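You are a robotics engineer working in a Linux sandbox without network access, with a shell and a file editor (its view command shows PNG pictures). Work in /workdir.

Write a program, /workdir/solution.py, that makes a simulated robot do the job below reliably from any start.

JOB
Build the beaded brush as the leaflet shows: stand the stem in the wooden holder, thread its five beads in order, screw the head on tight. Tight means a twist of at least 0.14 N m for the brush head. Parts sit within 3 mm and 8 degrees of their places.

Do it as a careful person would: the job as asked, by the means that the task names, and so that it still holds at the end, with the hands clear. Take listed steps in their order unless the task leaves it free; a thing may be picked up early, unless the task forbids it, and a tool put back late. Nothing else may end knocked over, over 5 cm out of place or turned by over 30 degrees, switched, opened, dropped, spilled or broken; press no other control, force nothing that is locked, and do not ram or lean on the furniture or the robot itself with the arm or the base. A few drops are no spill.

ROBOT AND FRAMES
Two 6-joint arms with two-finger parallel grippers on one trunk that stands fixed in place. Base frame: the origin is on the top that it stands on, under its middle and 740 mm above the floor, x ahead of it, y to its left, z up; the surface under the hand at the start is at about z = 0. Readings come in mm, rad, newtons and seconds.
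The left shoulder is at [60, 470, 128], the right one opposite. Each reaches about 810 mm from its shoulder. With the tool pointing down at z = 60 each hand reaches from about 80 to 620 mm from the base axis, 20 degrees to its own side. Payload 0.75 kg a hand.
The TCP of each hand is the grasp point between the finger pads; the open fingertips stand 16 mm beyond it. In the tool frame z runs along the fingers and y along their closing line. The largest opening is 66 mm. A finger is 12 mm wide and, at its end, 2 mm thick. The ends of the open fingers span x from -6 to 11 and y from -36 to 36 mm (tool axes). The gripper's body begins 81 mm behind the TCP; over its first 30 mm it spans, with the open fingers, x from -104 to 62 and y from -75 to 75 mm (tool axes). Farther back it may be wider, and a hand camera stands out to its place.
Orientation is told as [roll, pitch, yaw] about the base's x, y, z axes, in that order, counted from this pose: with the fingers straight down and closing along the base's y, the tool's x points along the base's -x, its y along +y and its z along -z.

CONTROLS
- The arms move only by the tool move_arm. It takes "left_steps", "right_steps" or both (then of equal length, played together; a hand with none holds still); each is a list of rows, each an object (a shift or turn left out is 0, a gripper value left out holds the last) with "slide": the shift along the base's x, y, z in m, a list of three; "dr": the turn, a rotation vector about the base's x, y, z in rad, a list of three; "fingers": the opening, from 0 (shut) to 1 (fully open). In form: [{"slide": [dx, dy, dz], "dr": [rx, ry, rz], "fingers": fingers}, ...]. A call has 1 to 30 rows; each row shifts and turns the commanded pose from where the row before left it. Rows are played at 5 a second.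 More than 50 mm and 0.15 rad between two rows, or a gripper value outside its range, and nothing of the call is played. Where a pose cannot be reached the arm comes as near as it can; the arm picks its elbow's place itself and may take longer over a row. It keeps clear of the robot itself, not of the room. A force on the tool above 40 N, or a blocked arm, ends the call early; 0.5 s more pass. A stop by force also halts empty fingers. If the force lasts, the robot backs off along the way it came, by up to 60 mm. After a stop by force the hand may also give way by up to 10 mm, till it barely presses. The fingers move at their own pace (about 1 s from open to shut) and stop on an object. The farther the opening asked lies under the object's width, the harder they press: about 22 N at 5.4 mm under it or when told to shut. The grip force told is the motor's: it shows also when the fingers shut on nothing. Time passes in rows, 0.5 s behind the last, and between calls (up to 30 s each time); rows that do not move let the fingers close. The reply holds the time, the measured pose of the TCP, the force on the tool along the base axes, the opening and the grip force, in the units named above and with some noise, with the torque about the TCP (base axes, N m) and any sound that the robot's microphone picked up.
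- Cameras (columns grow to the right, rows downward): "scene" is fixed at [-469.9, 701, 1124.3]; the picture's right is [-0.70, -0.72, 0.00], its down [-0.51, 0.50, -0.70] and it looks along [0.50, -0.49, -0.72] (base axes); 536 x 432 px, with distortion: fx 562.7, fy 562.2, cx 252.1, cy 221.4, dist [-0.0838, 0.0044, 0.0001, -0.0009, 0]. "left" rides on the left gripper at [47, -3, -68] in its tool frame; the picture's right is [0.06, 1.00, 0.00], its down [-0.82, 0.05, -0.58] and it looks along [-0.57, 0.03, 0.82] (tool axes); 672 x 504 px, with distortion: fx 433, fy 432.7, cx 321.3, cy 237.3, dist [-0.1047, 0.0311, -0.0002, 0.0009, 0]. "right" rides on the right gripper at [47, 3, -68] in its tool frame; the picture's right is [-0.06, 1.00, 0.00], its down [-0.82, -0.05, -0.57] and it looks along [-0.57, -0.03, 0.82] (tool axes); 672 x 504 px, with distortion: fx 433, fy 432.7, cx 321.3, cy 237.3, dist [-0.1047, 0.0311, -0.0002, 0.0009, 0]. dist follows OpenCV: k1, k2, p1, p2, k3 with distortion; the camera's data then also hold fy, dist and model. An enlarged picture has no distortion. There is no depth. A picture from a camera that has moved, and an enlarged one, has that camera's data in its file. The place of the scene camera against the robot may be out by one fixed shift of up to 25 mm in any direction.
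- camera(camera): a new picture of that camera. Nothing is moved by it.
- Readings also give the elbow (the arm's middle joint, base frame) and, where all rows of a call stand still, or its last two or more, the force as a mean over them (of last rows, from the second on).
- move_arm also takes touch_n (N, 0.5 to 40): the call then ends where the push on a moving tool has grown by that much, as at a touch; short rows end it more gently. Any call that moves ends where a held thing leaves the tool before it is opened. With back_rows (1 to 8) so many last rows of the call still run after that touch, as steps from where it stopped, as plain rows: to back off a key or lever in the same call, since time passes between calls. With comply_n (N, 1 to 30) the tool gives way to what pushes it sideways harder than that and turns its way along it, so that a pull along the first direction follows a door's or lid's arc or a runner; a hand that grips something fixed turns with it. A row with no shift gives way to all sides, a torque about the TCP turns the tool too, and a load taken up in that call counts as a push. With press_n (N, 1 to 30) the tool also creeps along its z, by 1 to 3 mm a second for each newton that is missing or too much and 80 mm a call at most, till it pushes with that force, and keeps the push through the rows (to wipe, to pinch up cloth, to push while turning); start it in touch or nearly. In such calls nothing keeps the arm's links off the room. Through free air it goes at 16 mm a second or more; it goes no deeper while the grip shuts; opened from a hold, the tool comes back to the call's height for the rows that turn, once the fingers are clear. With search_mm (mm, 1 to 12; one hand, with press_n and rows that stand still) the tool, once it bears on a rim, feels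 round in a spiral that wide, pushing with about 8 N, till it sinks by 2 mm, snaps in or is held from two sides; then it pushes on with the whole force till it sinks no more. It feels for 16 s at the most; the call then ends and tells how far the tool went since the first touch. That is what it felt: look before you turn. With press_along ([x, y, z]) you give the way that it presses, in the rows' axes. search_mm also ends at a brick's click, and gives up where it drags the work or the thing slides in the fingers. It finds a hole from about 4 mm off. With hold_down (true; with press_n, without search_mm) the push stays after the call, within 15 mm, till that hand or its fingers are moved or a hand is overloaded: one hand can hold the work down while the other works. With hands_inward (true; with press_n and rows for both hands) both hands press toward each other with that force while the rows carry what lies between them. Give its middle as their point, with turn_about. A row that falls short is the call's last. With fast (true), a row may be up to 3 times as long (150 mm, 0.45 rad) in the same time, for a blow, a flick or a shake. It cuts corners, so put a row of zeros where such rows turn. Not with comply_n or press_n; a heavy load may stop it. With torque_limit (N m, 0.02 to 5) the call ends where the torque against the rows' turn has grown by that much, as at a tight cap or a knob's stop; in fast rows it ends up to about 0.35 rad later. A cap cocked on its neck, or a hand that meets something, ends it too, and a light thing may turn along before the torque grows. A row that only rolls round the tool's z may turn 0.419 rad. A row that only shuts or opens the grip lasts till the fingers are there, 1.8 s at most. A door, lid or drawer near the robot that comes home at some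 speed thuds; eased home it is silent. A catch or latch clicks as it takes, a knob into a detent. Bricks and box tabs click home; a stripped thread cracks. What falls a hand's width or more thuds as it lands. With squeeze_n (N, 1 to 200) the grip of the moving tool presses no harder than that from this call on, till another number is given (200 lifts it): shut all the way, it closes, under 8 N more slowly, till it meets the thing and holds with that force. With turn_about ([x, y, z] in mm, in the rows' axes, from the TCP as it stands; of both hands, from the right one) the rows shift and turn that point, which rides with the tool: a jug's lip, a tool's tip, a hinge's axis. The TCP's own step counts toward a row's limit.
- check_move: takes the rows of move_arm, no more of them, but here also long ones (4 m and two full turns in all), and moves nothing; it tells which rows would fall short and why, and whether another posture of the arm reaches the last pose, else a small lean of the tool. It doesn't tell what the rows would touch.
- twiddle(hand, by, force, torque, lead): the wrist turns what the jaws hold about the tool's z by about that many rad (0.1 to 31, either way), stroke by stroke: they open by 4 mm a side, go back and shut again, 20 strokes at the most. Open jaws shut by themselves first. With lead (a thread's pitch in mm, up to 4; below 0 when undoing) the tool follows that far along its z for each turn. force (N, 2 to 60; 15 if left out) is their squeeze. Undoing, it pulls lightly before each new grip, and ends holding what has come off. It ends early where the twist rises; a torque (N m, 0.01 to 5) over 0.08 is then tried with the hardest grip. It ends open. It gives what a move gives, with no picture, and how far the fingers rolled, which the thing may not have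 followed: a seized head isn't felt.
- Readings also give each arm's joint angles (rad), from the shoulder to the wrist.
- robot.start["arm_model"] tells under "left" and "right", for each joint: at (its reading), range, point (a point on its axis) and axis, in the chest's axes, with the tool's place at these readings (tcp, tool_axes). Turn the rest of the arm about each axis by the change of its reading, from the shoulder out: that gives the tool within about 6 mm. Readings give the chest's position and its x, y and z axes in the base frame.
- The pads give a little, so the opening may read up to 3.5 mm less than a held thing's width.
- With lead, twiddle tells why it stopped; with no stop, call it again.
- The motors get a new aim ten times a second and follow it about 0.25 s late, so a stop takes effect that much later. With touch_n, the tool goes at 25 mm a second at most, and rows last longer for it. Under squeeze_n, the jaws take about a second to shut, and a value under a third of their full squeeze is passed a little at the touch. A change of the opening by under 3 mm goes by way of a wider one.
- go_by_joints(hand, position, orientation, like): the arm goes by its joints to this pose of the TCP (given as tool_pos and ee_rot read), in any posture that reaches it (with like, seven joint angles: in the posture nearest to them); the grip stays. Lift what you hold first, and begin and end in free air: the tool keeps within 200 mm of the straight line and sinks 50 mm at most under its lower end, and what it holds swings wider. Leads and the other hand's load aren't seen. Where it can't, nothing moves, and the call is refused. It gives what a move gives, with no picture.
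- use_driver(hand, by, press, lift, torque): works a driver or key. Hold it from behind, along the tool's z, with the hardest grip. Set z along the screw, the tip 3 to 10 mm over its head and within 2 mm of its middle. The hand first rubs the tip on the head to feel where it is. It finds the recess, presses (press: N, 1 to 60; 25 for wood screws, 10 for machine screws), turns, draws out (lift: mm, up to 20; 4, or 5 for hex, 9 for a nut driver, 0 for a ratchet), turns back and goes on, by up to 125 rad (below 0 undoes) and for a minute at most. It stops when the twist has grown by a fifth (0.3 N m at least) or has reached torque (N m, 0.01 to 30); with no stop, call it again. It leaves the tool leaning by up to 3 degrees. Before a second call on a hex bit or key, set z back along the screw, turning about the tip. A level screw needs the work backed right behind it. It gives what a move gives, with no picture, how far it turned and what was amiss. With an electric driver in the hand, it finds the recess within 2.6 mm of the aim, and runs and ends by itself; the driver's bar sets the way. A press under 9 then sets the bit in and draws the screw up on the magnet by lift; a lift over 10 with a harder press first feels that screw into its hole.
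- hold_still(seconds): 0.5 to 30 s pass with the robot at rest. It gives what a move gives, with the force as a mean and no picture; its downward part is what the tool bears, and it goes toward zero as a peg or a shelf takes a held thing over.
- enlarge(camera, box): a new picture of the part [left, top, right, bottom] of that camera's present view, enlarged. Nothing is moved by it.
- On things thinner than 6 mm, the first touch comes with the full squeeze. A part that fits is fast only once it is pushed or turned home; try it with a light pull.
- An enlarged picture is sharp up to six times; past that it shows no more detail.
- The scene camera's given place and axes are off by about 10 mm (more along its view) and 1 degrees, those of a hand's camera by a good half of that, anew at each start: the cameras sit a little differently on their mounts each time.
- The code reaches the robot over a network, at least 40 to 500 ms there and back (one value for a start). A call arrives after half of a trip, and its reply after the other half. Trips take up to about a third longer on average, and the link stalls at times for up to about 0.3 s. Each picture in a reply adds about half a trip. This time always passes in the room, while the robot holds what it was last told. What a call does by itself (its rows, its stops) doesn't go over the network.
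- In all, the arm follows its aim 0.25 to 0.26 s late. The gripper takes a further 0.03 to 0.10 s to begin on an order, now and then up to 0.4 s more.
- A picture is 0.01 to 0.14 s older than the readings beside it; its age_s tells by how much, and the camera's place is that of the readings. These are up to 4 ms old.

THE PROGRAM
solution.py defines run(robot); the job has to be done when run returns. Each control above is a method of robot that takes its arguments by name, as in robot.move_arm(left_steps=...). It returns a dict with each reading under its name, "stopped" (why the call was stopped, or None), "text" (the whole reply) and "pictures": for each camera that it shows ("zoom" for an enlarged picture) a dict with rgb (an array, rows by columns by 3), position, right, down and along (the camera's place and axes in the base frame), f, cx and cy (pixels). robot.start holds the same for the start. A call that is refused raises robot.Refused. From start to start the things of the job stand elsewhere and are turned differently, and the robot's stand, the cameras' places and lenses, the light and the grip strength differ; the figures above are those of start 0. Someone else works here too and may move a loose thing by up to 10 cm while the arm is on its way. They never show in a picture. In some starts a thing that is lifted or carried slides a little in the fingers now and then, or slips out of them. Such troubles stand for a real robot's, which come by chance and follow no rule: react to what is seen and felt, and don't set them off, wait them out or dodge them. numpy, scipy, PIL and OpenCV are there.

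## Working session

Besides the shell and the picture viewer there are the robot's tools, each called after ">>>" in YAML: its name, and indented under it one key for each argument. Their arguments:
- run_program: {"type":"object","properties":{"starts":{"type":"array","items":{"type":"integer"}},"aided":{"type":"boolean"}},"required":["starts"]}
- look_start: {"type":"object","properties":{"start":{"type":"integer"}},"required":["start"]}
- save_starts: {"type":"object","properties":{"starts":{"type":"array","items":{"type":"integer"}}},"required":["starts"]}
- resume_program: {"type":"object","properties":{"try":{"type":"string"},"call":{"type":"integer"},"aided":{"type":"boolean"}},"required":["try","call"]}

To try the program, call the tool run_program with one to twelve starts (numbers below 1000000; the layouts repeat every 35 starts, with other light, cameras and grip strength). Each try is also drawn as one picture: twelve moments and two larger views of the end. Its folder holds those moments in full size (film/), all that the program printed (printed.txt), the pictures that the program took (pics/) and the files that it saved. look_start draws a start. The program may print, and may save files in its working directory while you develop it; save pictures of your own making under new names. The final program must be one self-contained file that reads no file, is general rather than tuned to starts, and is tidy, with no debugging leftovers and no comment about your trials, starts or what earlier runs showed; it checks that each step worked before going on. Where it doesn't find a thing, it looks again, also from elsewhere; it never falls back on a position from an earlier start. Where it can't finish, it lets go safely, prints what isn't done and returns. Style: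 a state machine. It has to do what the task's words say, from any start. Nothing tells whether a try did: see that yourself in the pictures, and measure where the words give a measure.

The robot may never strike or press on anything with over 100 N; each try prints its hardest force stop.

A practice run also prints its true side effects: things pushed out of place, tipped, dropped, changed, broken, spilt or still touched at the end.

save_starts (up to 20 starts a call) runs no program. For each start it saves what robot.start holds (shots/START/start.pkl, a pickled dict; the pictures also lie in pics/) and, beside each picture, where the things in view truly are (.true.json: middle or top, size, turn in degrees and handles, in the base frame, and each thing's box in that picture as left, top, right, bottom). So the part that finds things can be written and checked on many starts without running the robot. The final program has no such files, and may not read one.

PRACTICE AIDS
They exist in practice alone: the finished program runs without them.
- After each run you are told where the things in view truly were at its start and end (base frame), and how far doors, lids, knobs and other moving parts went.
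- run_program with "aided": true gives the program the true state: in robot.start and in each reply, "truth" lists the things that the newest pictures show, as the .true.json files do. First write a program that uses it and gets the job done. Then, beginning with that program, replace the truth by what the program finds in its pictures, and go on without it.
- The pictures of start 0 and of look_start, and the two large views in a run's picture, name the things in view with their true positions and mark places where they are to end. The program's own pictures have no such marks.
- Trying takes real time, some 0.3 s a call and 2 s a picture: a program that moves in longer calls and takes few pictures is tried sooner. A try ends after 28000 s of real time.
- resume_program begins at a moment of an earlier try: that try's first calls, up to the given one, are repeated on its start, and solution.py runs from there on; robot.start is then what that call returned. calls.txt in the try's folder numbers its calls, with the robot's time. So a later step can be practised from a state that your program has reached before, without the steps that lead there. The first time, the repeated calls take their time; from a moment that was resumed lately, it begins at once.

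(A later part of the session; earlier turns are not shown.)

>>> run_program:
  starts: [1031,1032,1033,1034,1035,1131]

```text
start 1031: the program ran to its end; ended at 945 s after 576 calls; force stops 0; side effects: none; picture: runs/055_start1031/film.png
truly, at the start (base frame, mm): brush stem middle [37.0, -262.0, 68.0], turned -68.0 degrees; teal bead middle [260.0, -36.0, 9.0], turned 50.0 degrees; pink bead middle [156.0, 302.0, 10.0], turned 61.0 degrees; gold bead middle [247.0, -275.0, 6.0], turned 132.0 degrees; purple bead middle [52.0, 136.0, 9.0], turned 45.0 degrees; brush head middle [154.0, -186.0, 35.0], turned 36.0 degrees; leaflet middle [430.0, -76.0, 133.0], turned -84.0 degrees; parts board middle [170.0, 110.0, 9.0], turned -90.0 degrees; orange bead middle [195.0, 160.0, 19.0], turned -90.0 degrees; black bead middle [145.0, 135.0, 17.0], turned -90.0 degrees; parts board middle [49.0, -290.0, 12.0], turned -68.0 degrees
truly, at the end (base frame, mm): brush stem middle [180.0, -100.0, 72.0], turned -153.0 degrees; teal bead middle [180.0, -100.0, 55.0], turned 21.0 degrees; white bead middle [180.0, -101.0, 70.0], turned 96.0 degrees; pink bead middle [180.0, -100.0, 87.0], turned -64.0 degrees; gold bead middle [180.0, -100.0, 103.0], turned 111.0 degrees; purple bead middle [180.0, -100.0, 118.0], turned 8.0 degrees; brush head middle [180.0, -100.0, 161.0], turned 14.0 degrees; parts board middle [49.0, -290.0, 12.0], turned -68.0 degrees; orange bead middle [195.0, 160.0, 19.0], turned -90.0 degrees; black bead middle [145.0, 135.0, 17.0], turned -90.0 degrees
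The brush is built.

start 1032: the program ran to its end; ended at 920 s after 566 calls; force stops 0; side effects: none; picture: runs/055_start1032/film.png
truly, at the start (base frame, mm): brush stem middle [296.0, -217.0, 68.0], turned -87.0 degrees; teal bead middle [209.0, -230.0, 9.0], turned -31.0 degrees; white bead middle [153.0, -91.0, 7.0], turned -16.0 degrees; pink bead middle [317.0, -146.0, 11.0], turned 97.0 degrees; gold bead middle [187.0, -24.0, 6.0], turned 120.0 degrees; purple bead middle [163.0, 166.0, 9.0], turned -19.0 degrees; brush head middle [301.0, -406.0, 35.0], turned -131.0 degrees; parts board middle [270.0, 110.0, 9.0], turned -90.0 degrees; black bead middle [245.0, 135.0, 17.0], turned -90.0 degrees; orange bead middle [295.0, 160.0, 19.0], turned -90.0 degrees; leaflet middle [576.0, -18.0, 133.0], turned -99.0 degrees; parts board middle [298.0, -247.0, 12.0], turned -87.0 degrees
truly, at the end (base frame, mm): brush stem middle [280.0, -100.0, 72.0], turned -94.0 degrees; teal bead middle [280.0, -101.0, 55.0], turned 123.0 degrees; white bead middle [280.0, -100.0, 70.0], turned -6.0 degrees; pink bead middle [280.0, -100.0, 87.0], turned 55.0 degrees; gold bead middle [280.0, -100.0, 103.0], turned 56.0 degrees; purple bead middle [280.0, -100.0, 118.0], turned 55.0 degrees; brush head middle [280.0, -100.0, 161.0], turned -155.0 degrees; parts board middle [298.0, -247.0, 12.0], turned -87.0 degrees; orange bead middle [295.0, 160.0, 19.0], turned -90.0 degrees; black bead middle [245.0, 135.0, 17.0], turned -90.0 degrees
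The brush is built.

start 1033: the program ran to its end; ended at 854 s after 577 calls; force stops 0; side effects: none; picture: runs/055_start1033/film.png
truly, at the start (base frame, mm): brush stem middle [190.0, -227.0, 68.0], turned -107.0 degrees; teal bead middle [265.0, 23.0, 9.0], turned 88.0 degrees; white bead middle [150.0, 6.0, 7.0], turned 34.0 degrees; pink bead middle [57.0, 228.0, 10.0], turned 91.0 degrees; gold bead middle [180.0, 368.0, 6.0], turned 29.0 degrees; purple bead middle [277.0, -126.0, 9.0], turned -58.0 degrees; brush head middle [284.0, -319.0, 35.0], turned -136.0 degrees; leaflet middle [511.0, -50.0, 133.0], turned -95.0 degrees; parts board middle [220.0, 160.0, 9.0], turned -90.0 degrees; orange bead middle [245.0, 210.0, 19.0], turned -90.0 degrees; black bead middle [195.0, 185.0, 17.0], turned -90.0 degrees; parts board middle [182.0, -256.0, 12.0], turned -107.0 degrees
truly, at the end (base frame, mm): brush stem middle [230.0, -50.0, 72.0], turned 26.0 degrees; teal bead middle [230.0, -50.0, 55.0], turned 124.0 degrees; white bead middle [230.0, -50.0, 70.0], turned 28.0 degrees; pink bead middle [230.0, -50.0, 87.0], turned 40.0 degrees; gold bead middle [230.0, -50.0, 103.0], turned -140.0 degrees; purple bead middle [230.0, -51.0, 118.0], turned -111.0 degrees; brush head middle [230.0, -50.0, 161.0], turned -133.0 degrees; parts board middle [182.0, -256.0, 12.0], turned -107.0 degrees; orange bead middle [245.0, 210.0, 19.0], turned -90.0 degrees; black bead middle [195.0, 185.0, 17.0], turned -90.0 degrees; parts board middle [220.0, 160.0, 9.0], turned -90.0 degrees
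The brush is built.

start 1034: the program ran to its end; ended at 734 s after 563 calls; force stops 0; side effects: none; picture: runs/055_start1034/film.png
truly, at the start (base frame, mm): brush stem middle [186.0, -290.0, 68.0], turned -76.0 degrees; teal bead middle [29.0, -185.0, 9.0], turned 41.0 degrees; white bead middle [365.0, 84.0, 7.0], turned 69.0 degrees; pink bead middle [-9.0, 91.0, 10.0], turned 110.0 degrees; gold bead middle [239.0, -23.0, 6.0], turned 62.0 degrees; purple bead middle [221.0, 243.0, 9.0], turned 154.0 degrees; brush head middle [110.0, -140.0, 35.0], turned -31.0 degrees; leaflet middle [393.0, -181.0, 133.0], turned -94.0 degrees; parts board middle [170.0, 110.0, 9.0], turned -90.0 degrees; orange bead middle [195.0, 160.0, 19.0], turned -90.0 degrees; black bead middle [145.0, 135.0, 17.0], turned -90.0 degrees; parts board middle [194.0, -319.0, 12.0], turned -76.0 degrees
truly, at the end (base frame, mm): brush stem middle [180.0, -100.0, 72.0], turned 26.0 degrees; teal bead middle [180.0, -101.0, 55.0], turned 42.0 degrees; white bead middle [180.0, -100.0, 70.0], turned 96.0 degrees; pink bead middle [180.0, -100.0, 87.0], turned 98.0 degrees; gold bead middle [180.0, -100.0, 103.0], turned 35.0 degrees; purple bead middle [180.0, -100.0, 118.0], turned -175.0 degrees; brush head middle [180.0, -100.0, 161.0], turned -68.0 degrees; parts board middle [194.0, -320.0, 12.0], turned -76.0 degrees; leaflet middle [393.0, -181.0, 133.0], turned -94.0 degrees; orange bead middle [195.0, 160.0, 19.0], turned -90.0 degrees; black bead middle [145.0, 135.0, 17.0], turned -90.0 degrees
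The brush is built.

start 1035: the program ran to its end; ended at 871 s after 564 calls; force stops 0; side effects: none; picture: runs/055_start1035/film.png
truly, at the start (base frame, mm): brush stem middle [329.0, -268.0, 68.0], turned -63.0 degrees; teal bead middle [364.0, -59.0, 9.0], turned -102.0 degrees; white bead middle [189.0, -45.0, 7.0], turned -104.0 degrees; pink bead middle [304.0, -168.0, 10.0], turned -77.0 degrees; gold bead middle [203.0, -97.0, 6.0], turned -58.0 degrees; purple bead middle [275.0, 101.0, 19.0], turned 119.0 degrees; brush head middle [205.0, -253.0, 35.0], turned 125.0 degrees; parts board middle [259.0, 146.0, 9.0], turned -114.0 degrees; orange bead middle [302.0, 181.0, 19.0], turned -114.0 degrees; black bead middle [246.0, 179.0, 17.0], turned -114.0 degrees; parts board middle [343.0, -295.0, 12.0], turned -63.0 degrees; leaflet middle [564.0, -196.0, 133.0], turned -78.0 degrees
truly, at the end (base frame, mm): brush stem middle [280.0, -100.0, 72.0], turned -32.0 degrees; teal bead middle [280.0, -100.0, 55.0], turned -84.0 degrees; white bead middle [280.0, -101.0, 70.0], turned -12.0 degrees; pink bead middle [280.0, -101.0, 87.0], turned -168.0 degrees; gold bead middle [280.0, -100.0, 103.0], turned -69.0 degrees; purple bead middle [280.0, -101.0, 118.0], turned 124.0 degrees; brush head middle [280.0, -100.0, 161.0], turned 115.0 degrees; parts board middle [342.0, -296.0, 12.0], turned -62.0 degrees; black bead middle [246.0, 179.0, 17.0], turned -114.0 degrees; orange bead middle [302.0, 181.0, 19.0], turned -114.0 degrees; parts board middle [259.0, 146.0, 9.0], turned -114.0 degrees
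The brush is built.

start 1131: the program ran to its end; ended at 978 s after 567 calls; force stops 0; side effects: none; picture: runs/055_start1131/film.png
truly, at the start (base frame, mm): brush stem middle [237.0, 6.0, 68.0], turned -56.0 degrees; teal bead middle [209.0, 120.0, 9.0], turned -5.0 degrees; white bead middle [200.0, 380.0, 7.0], turned 119.0 degrees; pink bead middle [250.0, 196.0, 10.0], turned -47.0 degrees; gold bead middle [366.0, -37.0, 6.0], turned 55.0 degrees; purple bead middle [247.0, 481.0, 9.0], turned 121.0 degrees; brush head middle [151.0, -20.0, 35.0], turned 63.0 degrees; parts board middle [253.0, -19.0, 12.0], turned -56.0 degrees; leaflet middle [574.0, 63.0, 133.0], turned -100.0 degrees; orange bead middle [171.0, 305.0, 19.0], turned -105.0 degrees; parts board middle [134.0, 263.0, 9.0], turned -105.0 degrees; black bead middle [116.0, 294.0, 17.0], turned -105.0 degrees
truly, at the end (base frame, mm): brush stem middle [280.0, 100.0, 72.0], turned -94.0 degrees; teal bead middle [280.0, 100.0, 55.0], turned 16.0 degrees; white bead middle [279.0, 100.0, 70.0], turned -148.0 degrees; pink bead middle [279.0, 100.0, 87.0], turned 24.0 degrees; gold bead middle [279.0, 100.0, 103.0], turned 124.0 degrees; purple bead middle [279.0, 100.0, 118.0], turned -141.0 degrees; brush head middle [280.0, 100.0, 161.0], turned 53.0 degrees; orange bead middle [171.0, 305.0, 19.0], turned -105.0 degrees; black bead middle [116.0, 294.0, 17.0], turned -105.0 degrees; parts board middle [134.0, 263.0, 9.0], turned -105.0 degrees
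The brush is built.
```

>>> run_program:
  starts: [2100,2101,2102,2103,2104,2105]

```text
start 2100: the program ran to its end; ended at 1039 s after 612 calls; force stops 0; side effects: none; picture: runs/056_start2100/film.png
truly, at the start (base frame, mm): brush stem middle [240.0, -150.0, 68.0], turned -80.0 degrees; teal bead middle [246.0, -65.0, 9.0], turned 41.0 degrees; white bead middle [50.0, 209.0, 7.0], turned 92.0 degrees; pink bead middle [78.0, -111.0, 10.0], turned -174.0 degrees; gold bead middle [143.0, -29.0, 11.0], turned -158.0 degrees; purple bead middle [106.0, -172.0, 9.0], turned 105.0 degrees; brush head middle [174.0, -338.0, 35.0], turned 41.0 degrees; leaflet middle [449.0, -47.0, 133.0], turned -83.0 degrees; parts board middle [170.0, 160.0, 9.0], turned -90.0 degrees; orange bead middle [195.0, 210.0, 19.0], turned -90.0 degrees; parts board middle [246.0, -180.0, 12.0], turned -80.0 degrees; black bead middle [145.0, 185.0, 17.0], turned -90.0 degrees
truly, at the end (base frame, mm): brush stem middle [180.0, -50.0, 72.0], turned -94.0 degrees; teal bead middle [180.0, -50.0, 55.0], turned 63.0 degrees; white bead middle [180.0, -50.0, 70.0], turned 58.0 degrees; pink bead middle [180.0, -50.0, 87.0], turned -125.0 degrees; gold bead middle [180.0, -50.0, 103.0], turned -176.0 degrees; purple bead middle [180.0, -50.0, 118.0], turned -116.0 degrees; brush head middle [180.0, -50.0, 161.0], turned 139.0 degrees; orange bead middle [195.0, 210.0, 19.0], turned -90.0 degrees; parts board middle [246.0, -180.0, 12.0], turned -80.0 degrees; black bead middle [145.0, 185.0, 17.0], turned -90.0 degrees; parts board middle [170.0, 160.0, 9.0], turned -90.0 degrees
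The brush is built.

start 2101: the program ran to its end; ended at 851 s after 557 calls; force stops 0; side effects: none; picture: runs/056_start2101/film.png
truly, at the start (base frame, mm): brush stem middle [160.0, -186.0, 68.0], turned -115.0 degrees; teal bead middle [112.0, 137.0, 9.0], turned -55.0 degrees; white bead middle [305.0, -39.0, 7.0], turned 90.0 degrees; pink bead middle [108.0, 214.0, 10.0], turned -54.0 degrees; gold bead middle [378.0, 0.0, 6.0], turned -108.0 degrees; purple bead middle [352.0, 82.0, 9.0], turned -20.0 degrees; brush head middle [138.0, -28.0, 35.0], turned 43.0 degrees; leaflet middle [519.0, -71.0, 133.0], turned -90.0 degrees; parts board middle [220.0, 210.0, 9.0], turned -90.0 degrees; orange bead middle [245.0, 260.0, 19.0], turned -90.0 degrees; parts board middle [147.0, -213.0, 12.0], turned -115.0 degrees; black bead middle [195.0, 235.0, 17.0], turned -90.0 degrees
truly, at the end (base frame, mm): brush stem middle [230.0, 0.0, 72.0], turned -93.0 degrees; teal bead middle [229.0, 0.0, 55.0], turned -16.0 degrees; white bead middle [229.0, 0.0, 70.0], turned 57.0 degrees; pink bead middle [230.0, -1.0, 87.0], turned 11.0 degrees; gold bead middle [230.0, 0.0, 103.0], turned -94.0 degrees; purple bead middle [230.0, 0.0, 118.0], turned -2.0 degrees; brush head middle [230.0, 0.0, 161.0], turned -18.0 degrees; orange bead middle [245.0, 260.0, 19.0], turned -90.0 degrees; black bead middle [195.0, 235.0, 17.0], turned -90.0 degrees; parts board middle [220.0, 210.0, 9.0], turned -90.0 degrees; parts board middle [147.0, -213.0, 12.0], turned -115.0 degrees
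The brush is built.

start 2102: the program ran to its end; ended at 818 s after 577 calls; force stops 0; side effects: none; picture: runs/056_start2102/film.png
truly, at the start (base frame, mm): brush stem middle [110.0, -169.0, 68.0], turned -115.0 degrees; teal bead middle [275.0, -112.0, 9.0], turned -3.0 degrees; white bead middle [97.0, 177.0, 7.0], turned 74.0 degrees; pink bead middle [212.0, 306.0, 10.0], turned 79.0 degrees; gold bead middle [66.0, 232.0, 6.0], turned -107.0 degrees; purple bead middle [84.0, 60.0, 9.0], turned 23.0 degrees; brush head middle [306.0, -38.0, 35.0], turned -90.0 degrees; leaflet middle [478.0, -104.0, 133.0], turned -86.0 degrees; orange bead middle [245.0, 210.0, 19.0], turned -90.0 degrees; parts board middle [220.0, 160.0, 9.0], turned -90.0 degrees; black bead middle [195.0, 185.0, 17.0], turned -90.0 degrees; parts board middle [97.0, -196.0, 12.0], turned -115.0 degrees
truly, at the end (base frame, mm): brush stem middle [230.0, -50.0, 72.0], turned -95.0 degrees; teal bead middle [230.0, -51.0, 55.0], turned -78.0 degrees; white bead middle [230.0, -50.0, 70.0], turned 26.0 degrees; pink bead middle [229.0, -50.0, 87.0], turned 99.0 degrees; gold bead middle [230.0, -50.0, 103.0], turned -170.0 degrees; purple bead middle [230.0, -50.0, 118.0], turned 29.0 degrees; brush head middle [230.0, -50.0, 161.0], turned -94.0 degrees; orange bead middle [245.0, 210.0, 19.0], turned -90.0 degrees; black bead middle [195.0, 185.0, 17.0], turned -90.0 degrees; parts board middle [96.0, -196.0, 12.0], turned -115.0 degrees; parts board middle [220.0, 160.0, 9.0], turned -90.0 degrees
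The brush is built.

start 2103: the program ran to its end; ended at 838 s after 567 calls; force stops 0; side effects: none; picture: runs/056_start2103/film.png
truly, at the start (base frame, mm): brush stem middle [263.0, -244.0, 68.0], turned -93.0 degrees; teal bead middle [129.0, -157.0, 9.0], turned -94.0 degrees; white bead middle [124.0, 32.0, 7.0], turned 104.0 degrees; pink bead middle [351.0, 144.0, 10.0], turned 106.0 degrees; gold bead middle [149.0, 144.0, 6.0], turned -180.0 degrees; brush head middle [339.0, -37.0, 35.0], turned -104.0 degrees; leaflet middle [508.0, -92.0, 133.0], turned -85.0 degrees; orange bead middle [295.0, 160.0, 19.0], turned -90.0 degrees; parts board middle [270.0, 110.0, 9.0], turned -90.0 degrees; parts board middle [262.0, -274.0, 12.0], turned -93.0 degrees; black bead middle [245.0, 135.0, 17.0], turned -90.0 degrees
truly, at the end (base frame, mm): brush stem middle [280.0, -100.0, 72.0], turned -154.0 degrees; teal bead middle [280.0, -100.0, 55.0], turned -156.0 degrees; white bead middle [279.0, -100.0, 70.0], turned 56.0 degrees; pink bead middle [280.0, -100.0, 87.0], turned 25.0 degrees; gold bead middle [279.0, -100.0, 103.0], turned 174.0 degrees; purple bead middle [279.0, -100.0, 118.0], turned -163.0 degrees; brush head middle [280.0, -100.0, 161.0], turned 122.0 degrees; parts board middle [261.0, -274.0, 12.0], turned -92.0 degrees; orange bead middle [295.0, 160.0, 19.0], turned -90.0 degrees; black bead middle [245.0, 135.0, 17.0], turned -90.0 degrees
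The brush is built.

start 2104: the program ran to its end; ended at 794 s after 568 calls; force stops 0; side effects: none; picture: runs/056_start2104/film.png
truly, at the start (base frame, mm): brush stem middle [128.0, -296.0, 68.0], turned -90.0 degrees; teal bead middle [256.0, 165.0, 19.0], turned 17.0 degrees; white bead middle [54.0, -168.0, 7.0], turned 108.0 degrees; pink bead middle [126.0, 85.0, 10.0], turned -11.0 degrees; gold bead middle [278.0, -93.0, 6.0], turned 49.0 degrees; purple bead middle [310.0, -144.0, 9.0], turned 143.0 degrees; brush head middle [114.0, -199.0, 35.0], turned 113.0 degrees; parts board middle [128.0, -326.0, 12.0], turned -90.0 degrees; leaflet middle [472.0, -83.0, 133.0], turned -87.0 degrees; orange bead middle [286.0, 133.0, 19.0], turned -113.0 degrees; black bead middle [231.0, 130.0, 17.0], turned -113.0 degrees
truly, at the end (base frame, mm): brush stem middle [180.0, -100.0, 72.0], turned -154.0 degrees; teal bead middle [180.0, -100.0, 55.0], turned 22.0 degrees; white bead middle [180.0, -100.0, 70.0], turned 157.0 degrees; pink bead middle [180.0, -100.0, 87.0], turned -21.0 degrees; gold bead middle [180.0, -100.0, 103.0], turned 64.0 degrees; purple bead middle [180.0, -100.0, 118.0], turned 117.0 degrees; brush head middle [180.0, -100.0, 161.0], turned 36.0 degrees; parts board middle [128.0, -326.0, 12.0], turned -90.0 degrees; black bead middle [230.0, 131.0, 17.0], turned -113.0 degrees; orange bead middle [286.0, 134.0, 19.0], turned -113.0 degrees
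The brush is built.

start 2105: the program ran to its end; ended at 783 s after 566 calls; force stops 0; side effects: none; picture: runs/056_start2105/film.png
truly, at the start (base frame, mm): brush stem middle [268.0, -230.0, 68.0], turned -89.0 degrees; teal bead middle [226.0, -134.0, 9.0], turned -90.0 degrees; white bead middle [337.0, 55.0, 7.0], turned 116.0 degrees; pink bead middle [337.0, 114.0, 10.0], turned 62.0 degrees; gold bead middle [317.0, 177.0, 6.0], turned 35.0 degrees; purple bead middle [341.0, -17.0, 9.0], turned 175.0 degrees; brush head middle [167.0, -332.0, 35.0], turned 81.0 degrees; leaflet middle [477.0, -79.0, 133.0], turned -91.0 degrees; parts board middle [220.0, 160.0, 9.0], turned -90.0 degrees; orange bead middle [245.0, 210.0, 19.0], turned -90.0 degrees; black bead middle [195.0, 185.0, 17.0], turned -90.0 degrees; parts board middle [268.0, -260.0, 12.0], turned -89.0 degrees
truly, at the end (base frame, mm): brush stem middle [230.0, -50.0, 72.0], turned -31.0 degrees; teal bead middle [230.0, -51.0, 55.0], turned -132.0 degrees; white bead middle [230.0, -51.0, 70.0], turned 94.0 degrees; pink bead middle [230.0, -50.0, 87.0], turned 59.0 degrees; gold bead middle [230.0, -50.0, 103.0], turned -7.0 degrees; purple bead middle [230.0, -50.0, 118.0], turned -173.0 degrees; brush head middle [230.0, -50.0, 161.0], turned 176.0 degrees; parts board middle [268.0, -260.0, 12.0], turned -89.0 degrees; orange bead middle [245.0, 210.0, 19.0], turned -90.0 degrees; black bead middle [195.0, 185.0, 17.0], turned -90.0 degrees; parts board middle [220.0, 160.0, 9.0], turned -90.0 degrees
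The brush is built.
```

View /workdir/runs/056_start2104/film.png

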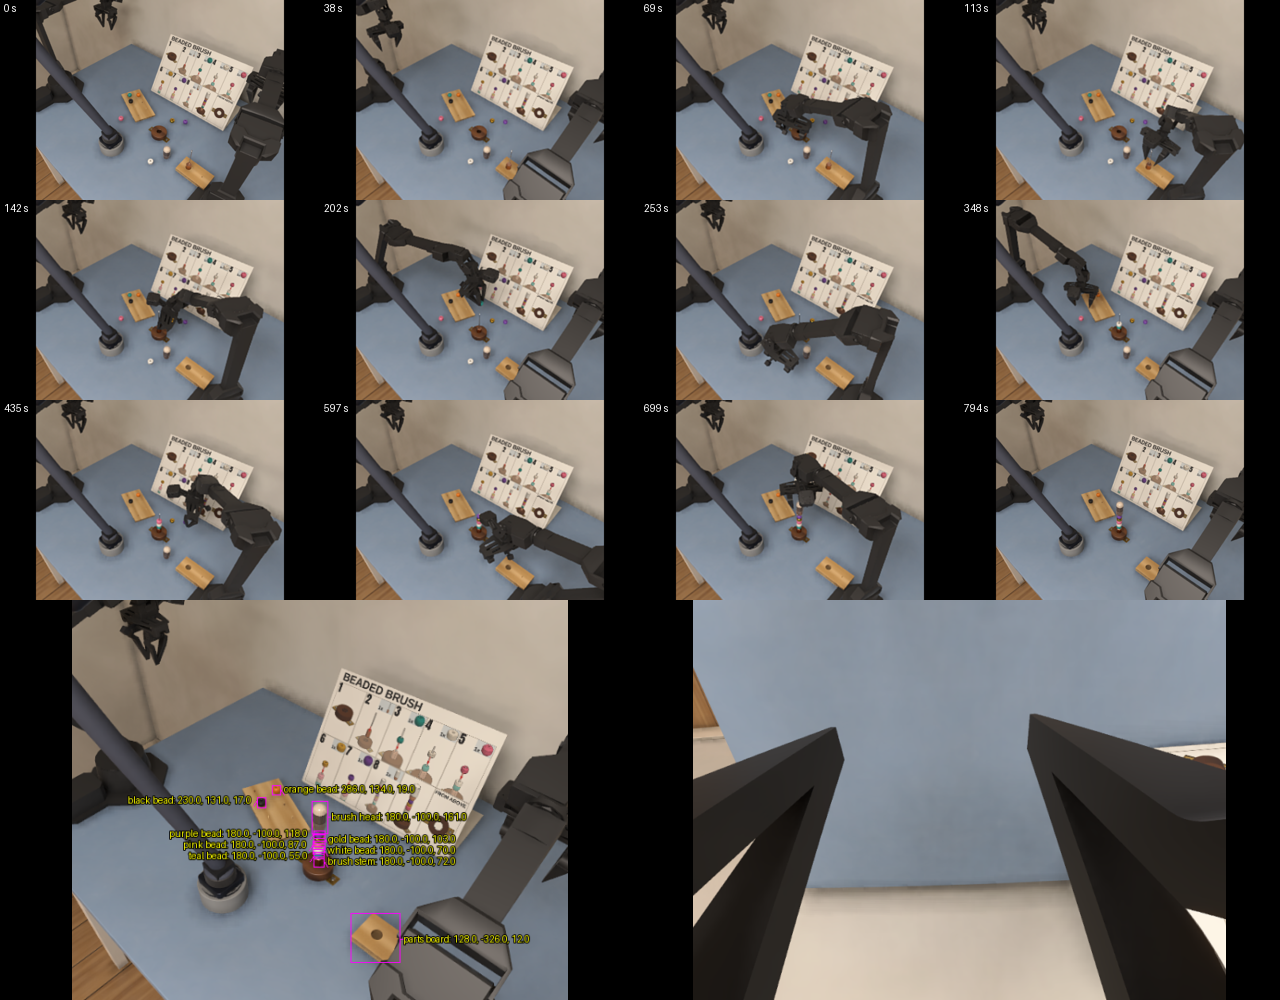

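>>> run_program:
  starts: [2106,2107,2108,2109,2110,2112]

```text
start 2106: the program ran to its end; ended at 810 s after 583 calls; force stops 0; side effects: none; picture: runs/057_start2106/film.png
truly, at the start (base frame, mm): brush stem middle [162.0, -207.0, 68.0], turned -101.0 degrees; teal bead middle [173.0, -51.0, 9.0], turned 31.0 degrees; white bead middle [286.0, -13.0, 17.0], turned -77.0 degrees; pink bead middle [71.0, 44.0, 10.0], turned -36.0 degrees; gold bead middle [357.0, -52.0, 6.0], turned -40.0 degrees; purple bead middle [63.0, 203.0, 9.0], turned 107.0 degrees; brush head middle [333.0, -364.0, 35.0], turned 23.0 degrees; parts board middle [156.0, -237.0, 12.0], turned -101.0 degrees; orange bead middle [285.0, 131.0, 19.0], turned -87.0 degrees; black bead middle [237.0, 103.0, 17.0], turned -87.0 degrees
truly, at the end (base frame, mm): brush stem middle [280.0, -100.0, 72.0], turned -89.0 degrees; teal bead middle [280.0, -100.0, 55.0], turned 98.0 degrees; white bead middle [280.0, -100.0, 70.0], turned -61.0 degrees; pink bead middle [281.0, -100.0, 87.0], turned -165.0 degrees; gold bead middle [280.0, -101.0, 103.0], turned -43.0 degrees; purple bead middle [281.0, -100.0, 118.0], turned 11.0 degrees; brush head middle [280.0, -100.0, 161.0], turned 43.0 degrees; parts board middle [157.0, -237.0, 12.0], turned -102.0 degrees; orange bead middle [285.0, 131.0, 19.0], turned -87.0 degrees
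The brush is built.

start 2107: the program ran to its end; ended at 913 s after 566 calls; force stops 0; side effects: none; picture: runs/057_start2107/film.png
truly, at the start (base frame, mm): brush stem middle [63.0, -144.0, 68.0], turned -54.0 degrees; white bead middle [148.0, 5.0, 7.0], turned 25.0 degrees; pink bead middle [247.0, 28.0, 10.0], turned -45.0 degrees; gold bead middle [424.0, 133.0, 6.0], turned 173.0 degrees; purple bead middle [314.0, -81.0, 9.0], turned -173.0 degrees; brush head middle [333.0, 37.0, 35.0], turned -173.0 degrees; leaflet middle [512.0, -126.0, 133.0], turned -104.0 degrees; orange bead middle [245.0, 210.0, 19.0], turned -90.0 degrees; parts board middle [220.0, 160.0, 9.0], turned -90.0 degrees; black bead middle [195.0, 185.0, 17.0], turned -90.0 degrees; parts board middle [80.0, -168.0, 12.0], turned -54.0 degrees
truly, at the end (base frame, mm): brush stem middle [230.0, -50.0, 72.0], turned -94.0 degrees; teal bead middle [229.0, -50.0, 55.0], turned 79.0 degrees; white bead middle [230.0, -50.0, 70.0], turned 80.0 degrees; pink bead middle [230.0, -50.0, 87.0], turned -50.0 degrees; gold bead middle [230.0, -50.0, 103.0], turned 88.0 degrees; purple bead middle [230.0, -50.0, 118.0], turned 150.0 degrees; brush head middle [230.0, -50.0, 161.0], turned 126.0 degrees; orange bead middle [245.0, 210.0, 19.0], turned -90.0 degrees; black bead middle [195.0, 185.0, 17.0], turned -90.0 degrees; parts board middle [220.0, 160.0, 9.0], turned -90.0 degrees; parts board middle [81.0, -168.0, 12.0], turned -54.0 degrees
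The brush is built.

start 2108: the program ran to its end; ended at 1022 s after 559 calls; force stops 0; side effects: none; picture: runs/057_start2108/film.png
truly, at the start (base frame, mm): brush stem middle [197.0, -296.0, 68.0], turned -93.0 degrees; teal bead middle [116.0, -122.0, 9.0], turned 148.0 degrees; white bead middle [257.0, -197.0, 7.0], turned -75.0 degrees; pink bead middle [186.0, 279.0, 10.0], turned -29.0 degrees; gold bead middle [248.0, -33.0, 6.0], turned 140.0 degrees; purple bead middle [304.0, 17.0, 9.0], turned -126.0 degrees; brush head middle [159.0, -176.0, 35.0], turned 59.0 degrees; parts board middle [196.0, -326.0, 12.0], turned -93.0 degrees; leaflet middle [469.0, -69.0, 133.0], turned -99.0 degrees; orange bead middle [195.0, 160.0, 19.0], turned -90.0 degrees
truly, at the end (base frame, mm): brush stem middle [180.0, -100.0, 72.0], turned -31.0 degrees; teal bead middle [180.0, -100.0, 55.0], turned -52.0 degrees; white bead middle [180.0, -100.0, 70.0], turned -49.0 degrees; pink bead middle [180.0, -100.0, 87.0], turned 27.0 degrees; gold bead middle [179.0, -100.0, 103.0], turned 109.0 degrees; purple bead middle [179.0, -100.0, 118.0], turned -63.0 degrees; brush head middle [180.0, -100.0, 161.0], turned 48.0 degrees; parts board middle [194.0, -326.0, 12.0], turned -92.0 degrees; orange bead middle [195.0, 160.0, 19.0], turned -90.0 degrees; black bead middle [145.0, 135.0, 17.0], turned -90.0 degrees
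The brush is built.

start 2109: the program ran to its end; ended at 904 s after 593 calls; force stops 0; side effects: none; picture: runs/057_start2109/film.png
truly, at the start (base frame, mm): brush stem middle [357.0, -278.0, 68.0], turned -76.0 degrees; teal bead middle [126.0, 187.0, 9.0], turned -63.0 degrees; white bead middle [389.0, -24.0, 7.0], turned 37.0 degrees; pink bead middle [380.0, -144.0, 10.0], turned -175.0 degrees; gold bead middle [147.0, -64.0, 6.0], turned 174.0 degrees; purple bead middle [237.0, -62.0, 9.0], turned 89.0 degrees; brush head middle [252.0, -124.0, 35.0], turned 74.0 degrees; black bead middle [295.0, 135.0, 17.0], turned -90.0 degrees; parts board middle [320.0, 110.0, 9.0], turned -90.0 degrees; orange bead middle [345.0, 160.0, 19.0], turned -90.0 degrees; parts board middle [364.0, -307.0, 12.0], turned -76.0 degrees; leaflet middle [592.0, 2.0, 133.0], turned -84.0 degrees
truly, at the end (base frame, mm): brush stem middle [330.0, -100.0, 72.0], turned -33.0 degrees; teal bead middle [330.0, -100.0, 55.0], turned -26.0 degrees; white bead middle [330.0, -101.0, 70.0], turned -45.0 degrees; pink bead middle [329.0, -100.0, 87.0], turned 101.0 degrees; gold bead middle [329.0, -100.0, 103.0], turned 146.0 degrees; purple bead middle [330.0, -101.0, 118.0], turned 165.0 degrees; brush head middle [330.0, -100.0, 161.0], turned 18.0 degrees; parts board middle [363.0, -307.0, 12.0], turned -76.0 degrees; orange bead middle [345.0, 160.0, 19.0], turned -90.0 degrees; black bead middle [295.0, 135.0, 17.0], turned -90.0 degrees
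The brush is built.

start 2110: the program ran to its end; ended at 779 s after 586 calls; force stops 0; side effects: none; picture: runs/057_start2110/film.png
truly, at the start (base frame, mm): brush stem middle [204.0, -279.0, 68.0], turned -112.0 degrees; teal bead middle [149.0, 69.0, 9.0], turned -121.0 degrees; white bead middle [198.0, -84.0, 7.0], turned 143.0 degrees; pink bead middle [143.0, -33.0, 10.0], turned -178.0 degrees; gold bead middle [206.0, -136.0, 6.0], turned 159.0 degrees; purple bead middle [330.0, -192.0, 9.0], turned 96.0 degrees; brush head middle [380.0, -229.0, 35.0], turned 136.0 degrees; parts board middle [270.0, 110.0, 9.0], turned -90.0 degrees; black bead middle [245.0, 135.0, 17.0], turned -90.0 degrees; orange bead middle [295.0, 160.0, 19.0], turned -90.0 degrees; parts board middle [193.0, -306.0, 12.0], turned -112.0 degrees; leaflet middle [576.0, -109.0, 133.0], turned -79.0 degrees
truly, at the end (base frame, mm): brush stem middle [280.0, -100.0, 72.0], turned -91.0 degrees; teal bead middle [280.0, -100.0, 55.0], turned 10.0 degrees; white bead middle [280.0, -100.0, 70.0], turned -164.0 degrees; pink bead middle [280.0, -100.0, 87.0], turned 103.0 degrees; gold bead middle [280.0, -100.0, 103.0], turned 167.0 degrees; purple bead middle [280.0, -100.0, 118.0], turned 56.0 degrees; brush head middle [280.0, -100.0, 161.0], turned 22.0 degrees; parts board middle [193.0, -306.0, 12.0], turned -112.0 degrees; orange bead middle [295.0, 160.0, 19.0], turned -90.0 degrees; black bead middle [245.0, 135.0, 17.0], turned -90.0 degrees
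The brush is built.

start 2112: the program ran to its end; ended at 877 s after 617 calls; force stops 0; side effects: none; picture: runs/057_start2112/film.png
truly, at the start (base frame, mm): brush stem middle [106.0, -268.0, 68.0], turned -125.0 degrees; teal bead middle [98.0, -130.0, 9.0], turned 75.0 degrees; white bead middle [227.0, -231.0, 7.0], turned 22.0 degrees; pink bead middle [316.0, 175.0, 10.0], turned -176.0 degrees; gold bead middle [85.0, 260.0, 6.0], turned 127.0 degrees; purple bead middle [74.0, -65.0, 9.0], turned 127.0 degrees; brush head middle [216.0, -38.0, 35.0], turned -75.0 degrees; leaflet middle [372.0, -68.0, 133.0], turned -89.0 degrees; parts board middle [170.0, 110.0, 9.0], turned -90.0 degrees; orange bead middle [195.0, 160.0, 19.0], turned -90.0 degrees; black bead middle [145.0, 135.0, 17.0], turned -90.0 degrees; parts board middle [89.0, -292.0, 12.0], turned -125.0 degrees
truly, at the end (base frame, mm): brush stem middle [180.0, -100.0, 72.0], turned 26.0 degrees; teal bead middle [180.0, -100.0, 55.0], turned 76.0 degrees; white bead middle [180.0, -100.0, 70.0], turned 141.0 degrees; pink bead middle [180.0, -100.0, 87.0], turned -139.0 degrees; gold bead middle [180.0, -100.0, 103.0], turned -160.0 degrees; purple bead middle [180.0, -100.0, 118.0], turned -130.0 degrees; brush head middle [180.0, -100.0, 161.0], turned -125.0 degrees; parts board middle [89.0, -293.0, 12.0], turned -125.0 degrees; orange bead middle [195.0, 160.0, 19.0], turned -90.0 degrees; black bead middle [145.0, 135.0, 17.0], turned -90.0 degrees
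The brush is built.
```

```bash
cd /workdir && md5sum solution.py work/solution_v2.py
```

```text
abbb9e3498490e2434bbe39564f2c15a  solution.py
abbb9e3498490e2434bbe39564f2c15a  work/solution_v2.py
```

>>> run_program:
  starts: [2113,2114,2115,2121,2122,2123]

```text
start 2113: the program ran to its end; ended at 1029 s after 579 calls; force stops 0; side effects: none; picture: runs/058_start2113/film.png
truly, at the start (base frame, mm): brush stem middle [225.0, -255.0, 68.0], turned -56.0 degrees; teal bead middle [242.0, -162.0, 9.0], turned 175.0 degrees; white bead middle [68.0, 159.0, 7.0], turned -134.0 degrees; pink bead middle [74.0, -93.0, 10.0], turned -94.0 degrees; gold bead middle [301.0, 151.0, 6.0], turned 80.0 degrees; purple bead middle [323.0, 64.0, 9.0], turned 156.0 degrees; brush head middle [130.0, -261.0, 35.0], turned 111.0 degrees; parts board middle [220.0, 160.0, 9.0], turned -90.0 degrees; black bead middle [195.0, 185.0, 17.0], turned -90.0 degrees; parts board middle [242.0, -279.0, 12.0], turned -56.0 degrees; orange bead middle [245.0, 210.0, 19.0], turned -90.0 degrees; leaflet middle [498.0, -166.0, 133.0], turned -99.0 degrees
truly, at the end (base frame, mm): brush stem middle [230.0, -50.0, 72.0], turned 87.0 degrees; teal bead middle [230.0, -50.0, 55.0], turned -37.0 degrees; white bead middle [230.0, -50.0, 70.0], turned 178.0 degrees; pink bead middle [230.0, -50.0, 87.0], turned 131.0 degrees; gold bead middle [230.0, -50.0, 103.0], turned 159.0 degrees; purple bead middle [230.0, -51.0, 118.0], turned 89.0 degrees; brush head middle [230.0, -50.0, 161.0], turned 90.0 degrees; parts board middle [242.0, -279.0, 12.0], turned -56.0 degrees; orange bead middle [245.0, 210.0, 19.0], turned -90.0 degrees; black bead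 middle [195.0, 185.0, 17.0], turned -90.0 degrees; parts board middle [220.0, 160.0, 9.0], turned -90.0 degrees
The brush is built.

start 2114: the program ran to its end; ended at 973 s after 581 calls; force stops 0; side effects: none; picture: runs/058_start2114/film.png
truly, at the start (base frame, mm): brush stem middle [57.0, -252.0, 68.0], turned -88.0 degrees; teal bead middle [165.0, 256.0, 9.0], turned 148.0 degrees; white bead middle [290.0, -30.0, 7.0], turned 86.0 degrees; gold bead middle [261.0, -154.0, 6.0], turned -59.0 degrees; purple bead middle [203.0, 50.0, 19.0], turned 48.0 degrees; brush head middle [152.0, -52.0, 35.0], turned -51.0 degrees; leaflet middle [426.0, -67.0, 133.0], turned -90.0 degrees; parts board middle [58.0, -282.0, 12.0], turned -88.0 degrees
truly, at the end (base frame, mm): brush stem middle [180.0, -100.0, 72.0], turned 146.0 degrees; teal bead middle [180.0, -100.0, 55.0], turned -141.0 degrees; white bead middle [180.0, -100.0, 70.0], turned 105.0 degrees; pink bead middle [180.0, -100.0, 87.0], turned -20.0 degrees; gold bead middle [180.0, -100.0, 103.0], turned -164.0 degrees; purple bead middle [180.0, -100.0, 118.0], turned 9.0 degrees; brush head middle [180.0, -100.0, 161.0], turned -104.0 degrees; parts board middle [58.0, -283.0, 12.0], turned -88.0 degrees; orange bead middle [199.0, 165.0, 19.0], turned -89.0 degrees; black bead middle [149.0, 139.0, 17.0], turned -89.0 degrees
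The brush is built.

start 2115: the program ran to its end; ended at 818 s after 591 calls; force stops 0; side effects: none; picture: runs/058_start2115/film.png
truly, at the start (base frame, mm): brush stem middle [123.0, -197.0, 68.0], turned -93.0 degrees; teal bead middle [108.0, 89.0, 9.0], turned 38.0 degrees; white bead middle [314.0, 1.0, 7.0], turned 8.0 degrees; pink bead middle [100.0, -8.0, 10.0], turned 68.0 degrees; gold bead middle [122.0, 42.0, 6.0], turned 2.0 degrees; purple bead middle [320.0, 143.0, 9.0], turned -147.0 degrees; brush head middle [175.0, -224.0, 35.0], turned -161.0 degrees; leaflet middle [465.0, -113.0, 133.0], turned -87.0 degrees; parts board middle [122.0, -227.0, 12.0], turned -93.0 degrees; orange bead middle [245.0, 210.0, 19.0], turned -90.0 degrees; black bead middle [195.0, 185.0, 17.0], turned -90.0 degrees; parts board middle [220.0, 160.0, 9.0], turned -90.0 degrees
truly, at the end (base frame, mm): brush stem middle [230.0, -50.0, 72.0], turned 28.0 degrees; teal bead middle [229.0, -50.0, 55.0], turned 38.0 degrees; white bead middle [230.0, -50.0, 70.0], turned -11.0 degrees; pink bead middle [230.0, -50.0, 87.0], turned 86.0 degrees; gold bead middle [230.0, -50.0, 103.0], turned -17.0 degrees; purple bead middle [230.0, -50.0, 118.0], turned 116.0 degrees; brush head middle [230.0, -50.0, 161.0], turned -176.0 degrees; orange bead middle [245.0, 210.0, 19.0], turned -90.0 degrees; parts board middle [122.0, -227.0, 12.0], turned -93.0 degrees; black bead middle [195.0, 185.0, 17.0], turned -90.0 degrees; parts board middle [220.0, 160.0, 9.0], turned -90.0 degrees
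The brush is built.

start 2121: the program ran to its end; ended at 864 s after 624 calls; force stops 0; side effects: none; picture: runs/058_start2121/film.png
truly, at the start (base frame, mm): brush stem middle [104.0, -213.0, 68.0], turned -69.0 degrees; teal bead middle [65.0, -94.0, 9.0], turned 129.0 degrees; white bead middle [291.0, 2.0, 7.0], turned -21.0 degrees; pink bead middle [138.0, 40.0, 10.0], turned 148.0 degrees; gold bead middle [202.0, -189.0, 6.0], turned 5.0 degrees; purple bead middle [129.0, -74.0, 9.0], turned -129.0 degrees; brush head middle [195.0, -123.0, 35.0], turned -160.0 degrees; leaflet middle [443.0, -59.0, 133.0], turned -85.0 degrees; parts board middle [220.0, 160.0, 9.0], turned -90.0 degrees; black bead middle [195.0, 185.0, 17.0], turned -90.0 degrees; orange bead middle [245.0, 210.0, 19.0], turned -90.0 degrees; parts board middle [115.0, -241.0, 12.0], turned -69.0 degrees
truly, at the end (base frame, mm): brush stem middle [230.0, -50.0, 72.0], turned 87.0 degrees; teal bead middle [230.0, -50.0, 55.0], turned 156.0 degrees; white bead middle [230.0, -50.0, 70.0], turned -50.0 degrees; pink bead middle [230.0, -50.0, 87.0], turned 161.0 degrees; gold bead middle [230.0, -50.0, 103.0], turned 162.0 degrees; purple bead middle [230.0, -50.0, 118.0], turned -175.0 degrees; brush head middle [230.0, -50.0, 161.0], turned 162.0 degrees; parts board middle [115.0, -241.0, 12.0], turned -69.0 degrees; orange bead middle [245.0, 210.0, 19.0], turned -90.0 degrees; black bead middle [195.0, 185.0, 17.0], turned -90.0 degrees; parts board middle [220.0, 160.0, 9.0], turned -90.0 degrees
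The brush is built.

start 2122: the program ran to its end; ended at 856 s after 575 calls; force stops 0; side effects: none; picture: runs/058_start2122/film.png
truly, at the start (base frame, mm): brush stem middle [262.0, -188.0, 68.0], turned -87.0 degrees; teal bead middle [140.0, -47.0, 9.0], turned 15.0 degrees; white bead middle [18.0, 312.0, 7.0], turned -7.0 degrees; pink bead middle [311.0, -22.0, 10.0], turned 47.0 degrees; gold bead middle [54.0, 60.0, 6.0], turned 124.0 degrees; purple bead middle [268.0, 36.0, 19.0], turned 21.0 degrees; brush head middle [121.0, -104.0, 35.0], turned 178.0 degrees; leaflet middle [474.0, -67.0, 133.0], turned -95.0 degrees; orange bead middle [258.0, 182.0, 19.0], turned -93.0 degrees; parts board middle [264.0, -218.0, 12.0], turned -87.0 degrees; black bead middle [207.0, 159.0, 17.0], turned -93.0 degrees; parts board middle [230.0, 133.0, 9.0], turned -93.0 degrees
truly, at the end (base frame, mm): brush stem middle [230.0, -50.0, 72.0], turned -153.0 degrees; teal bead middle [230.0, -50.0, 55.0], turned 40.0 degrees; white bead middle [230.0, -50.0, 70.0], turned 162.0 degrees; pink bead middle [230.0, -49.0, 87.0], turned 55.0 degrees; gold bead middle [230.0, -49.0, 103.0], turned -162.0 degrees; purple bead middle [230.0, -49.0, 118.0], turned -9.0 degrees; brush head middle [230.0, -50.0, 161.0], turned 130.0 degrees; parts board middle [263.0, -219.0, 12.0], turned -86.0 degrees; orange bead middle [258.0, 182.0, 19.0], turned -93.0 degrees; black bead middle [207.0, 159.0, 17.0], turned -93.0 degrees; parts board middle [230.0, 133.0, 9.0], turned -93.0 degrees
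The brush is built.

start 2123: the program ran to its end; ended at 796 s after 574 calls; force stops 0; side effects: none; picture: runs/058_start2123/film.png
truly, at the start (base frame, mm): brush stem middle [236.0, -270.0, 68.0], turned -69.0 degrees; teal bead middle [142.0, 2.0, 9.0], turned -103.0 degrees; white bead middle [341.0, -99.0, 7.0], turned -95.0 degrees; pink bead middle [294.0, -4.0, 10.0], turned -84.0 degrees; gold bead middle [165.0, 221.0, 6.0], turned 67.0 degrees; purple bead middle [334.0, -159.0, 9.0], turned -91.0 degrees; brush head middle [134.0, -294.0, 15.0], turned -76.0 degrees; leaflet middle [518.0, -42.0, 133.0], turned -83.0 degrees; parts board middle [270.0, 110.0, 9.0], turned -90.0 degrees; orange bead middle [295.0, 160.0, 19.0], turned -90.0 degrees; black bead middle [245.0, 135.0, 17.0], turned -90.0 degrees; parts board middle [247.0, -298.0, 12.0], turned -69.0 degrees
truly, at the end (base frame, mm): brush stem middle [280.0, -100.0, 72.0], turned -34.0 degrees; teal bead middle [280.0, -100.0, 55.0], turned 12.0 degrees; white bead middle [280.0, -101.0, 70.0], turned 152.0 degrees; pink bead middle [280.0, -101.0, 87.0], turned -110.0 degrees; gold bead middle [280.0, -100.0, 103.0], turned 154.0 degrees; purple bead middle [280.0, -100.0, 118.0], turned 149.0 degrees; brush head middle [280.0, -100.0, 161.0], turned 104.0 degrees; parts board middle [245.0, -299.0, 12.0], turned -68.0 degrees; orange bead middle [295.0, 160.0, 19.0], turned -90.0 degrees; black bead middle [245.0, 135.0, 17.0], turned -90.0 degrees
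The brush is built.
```

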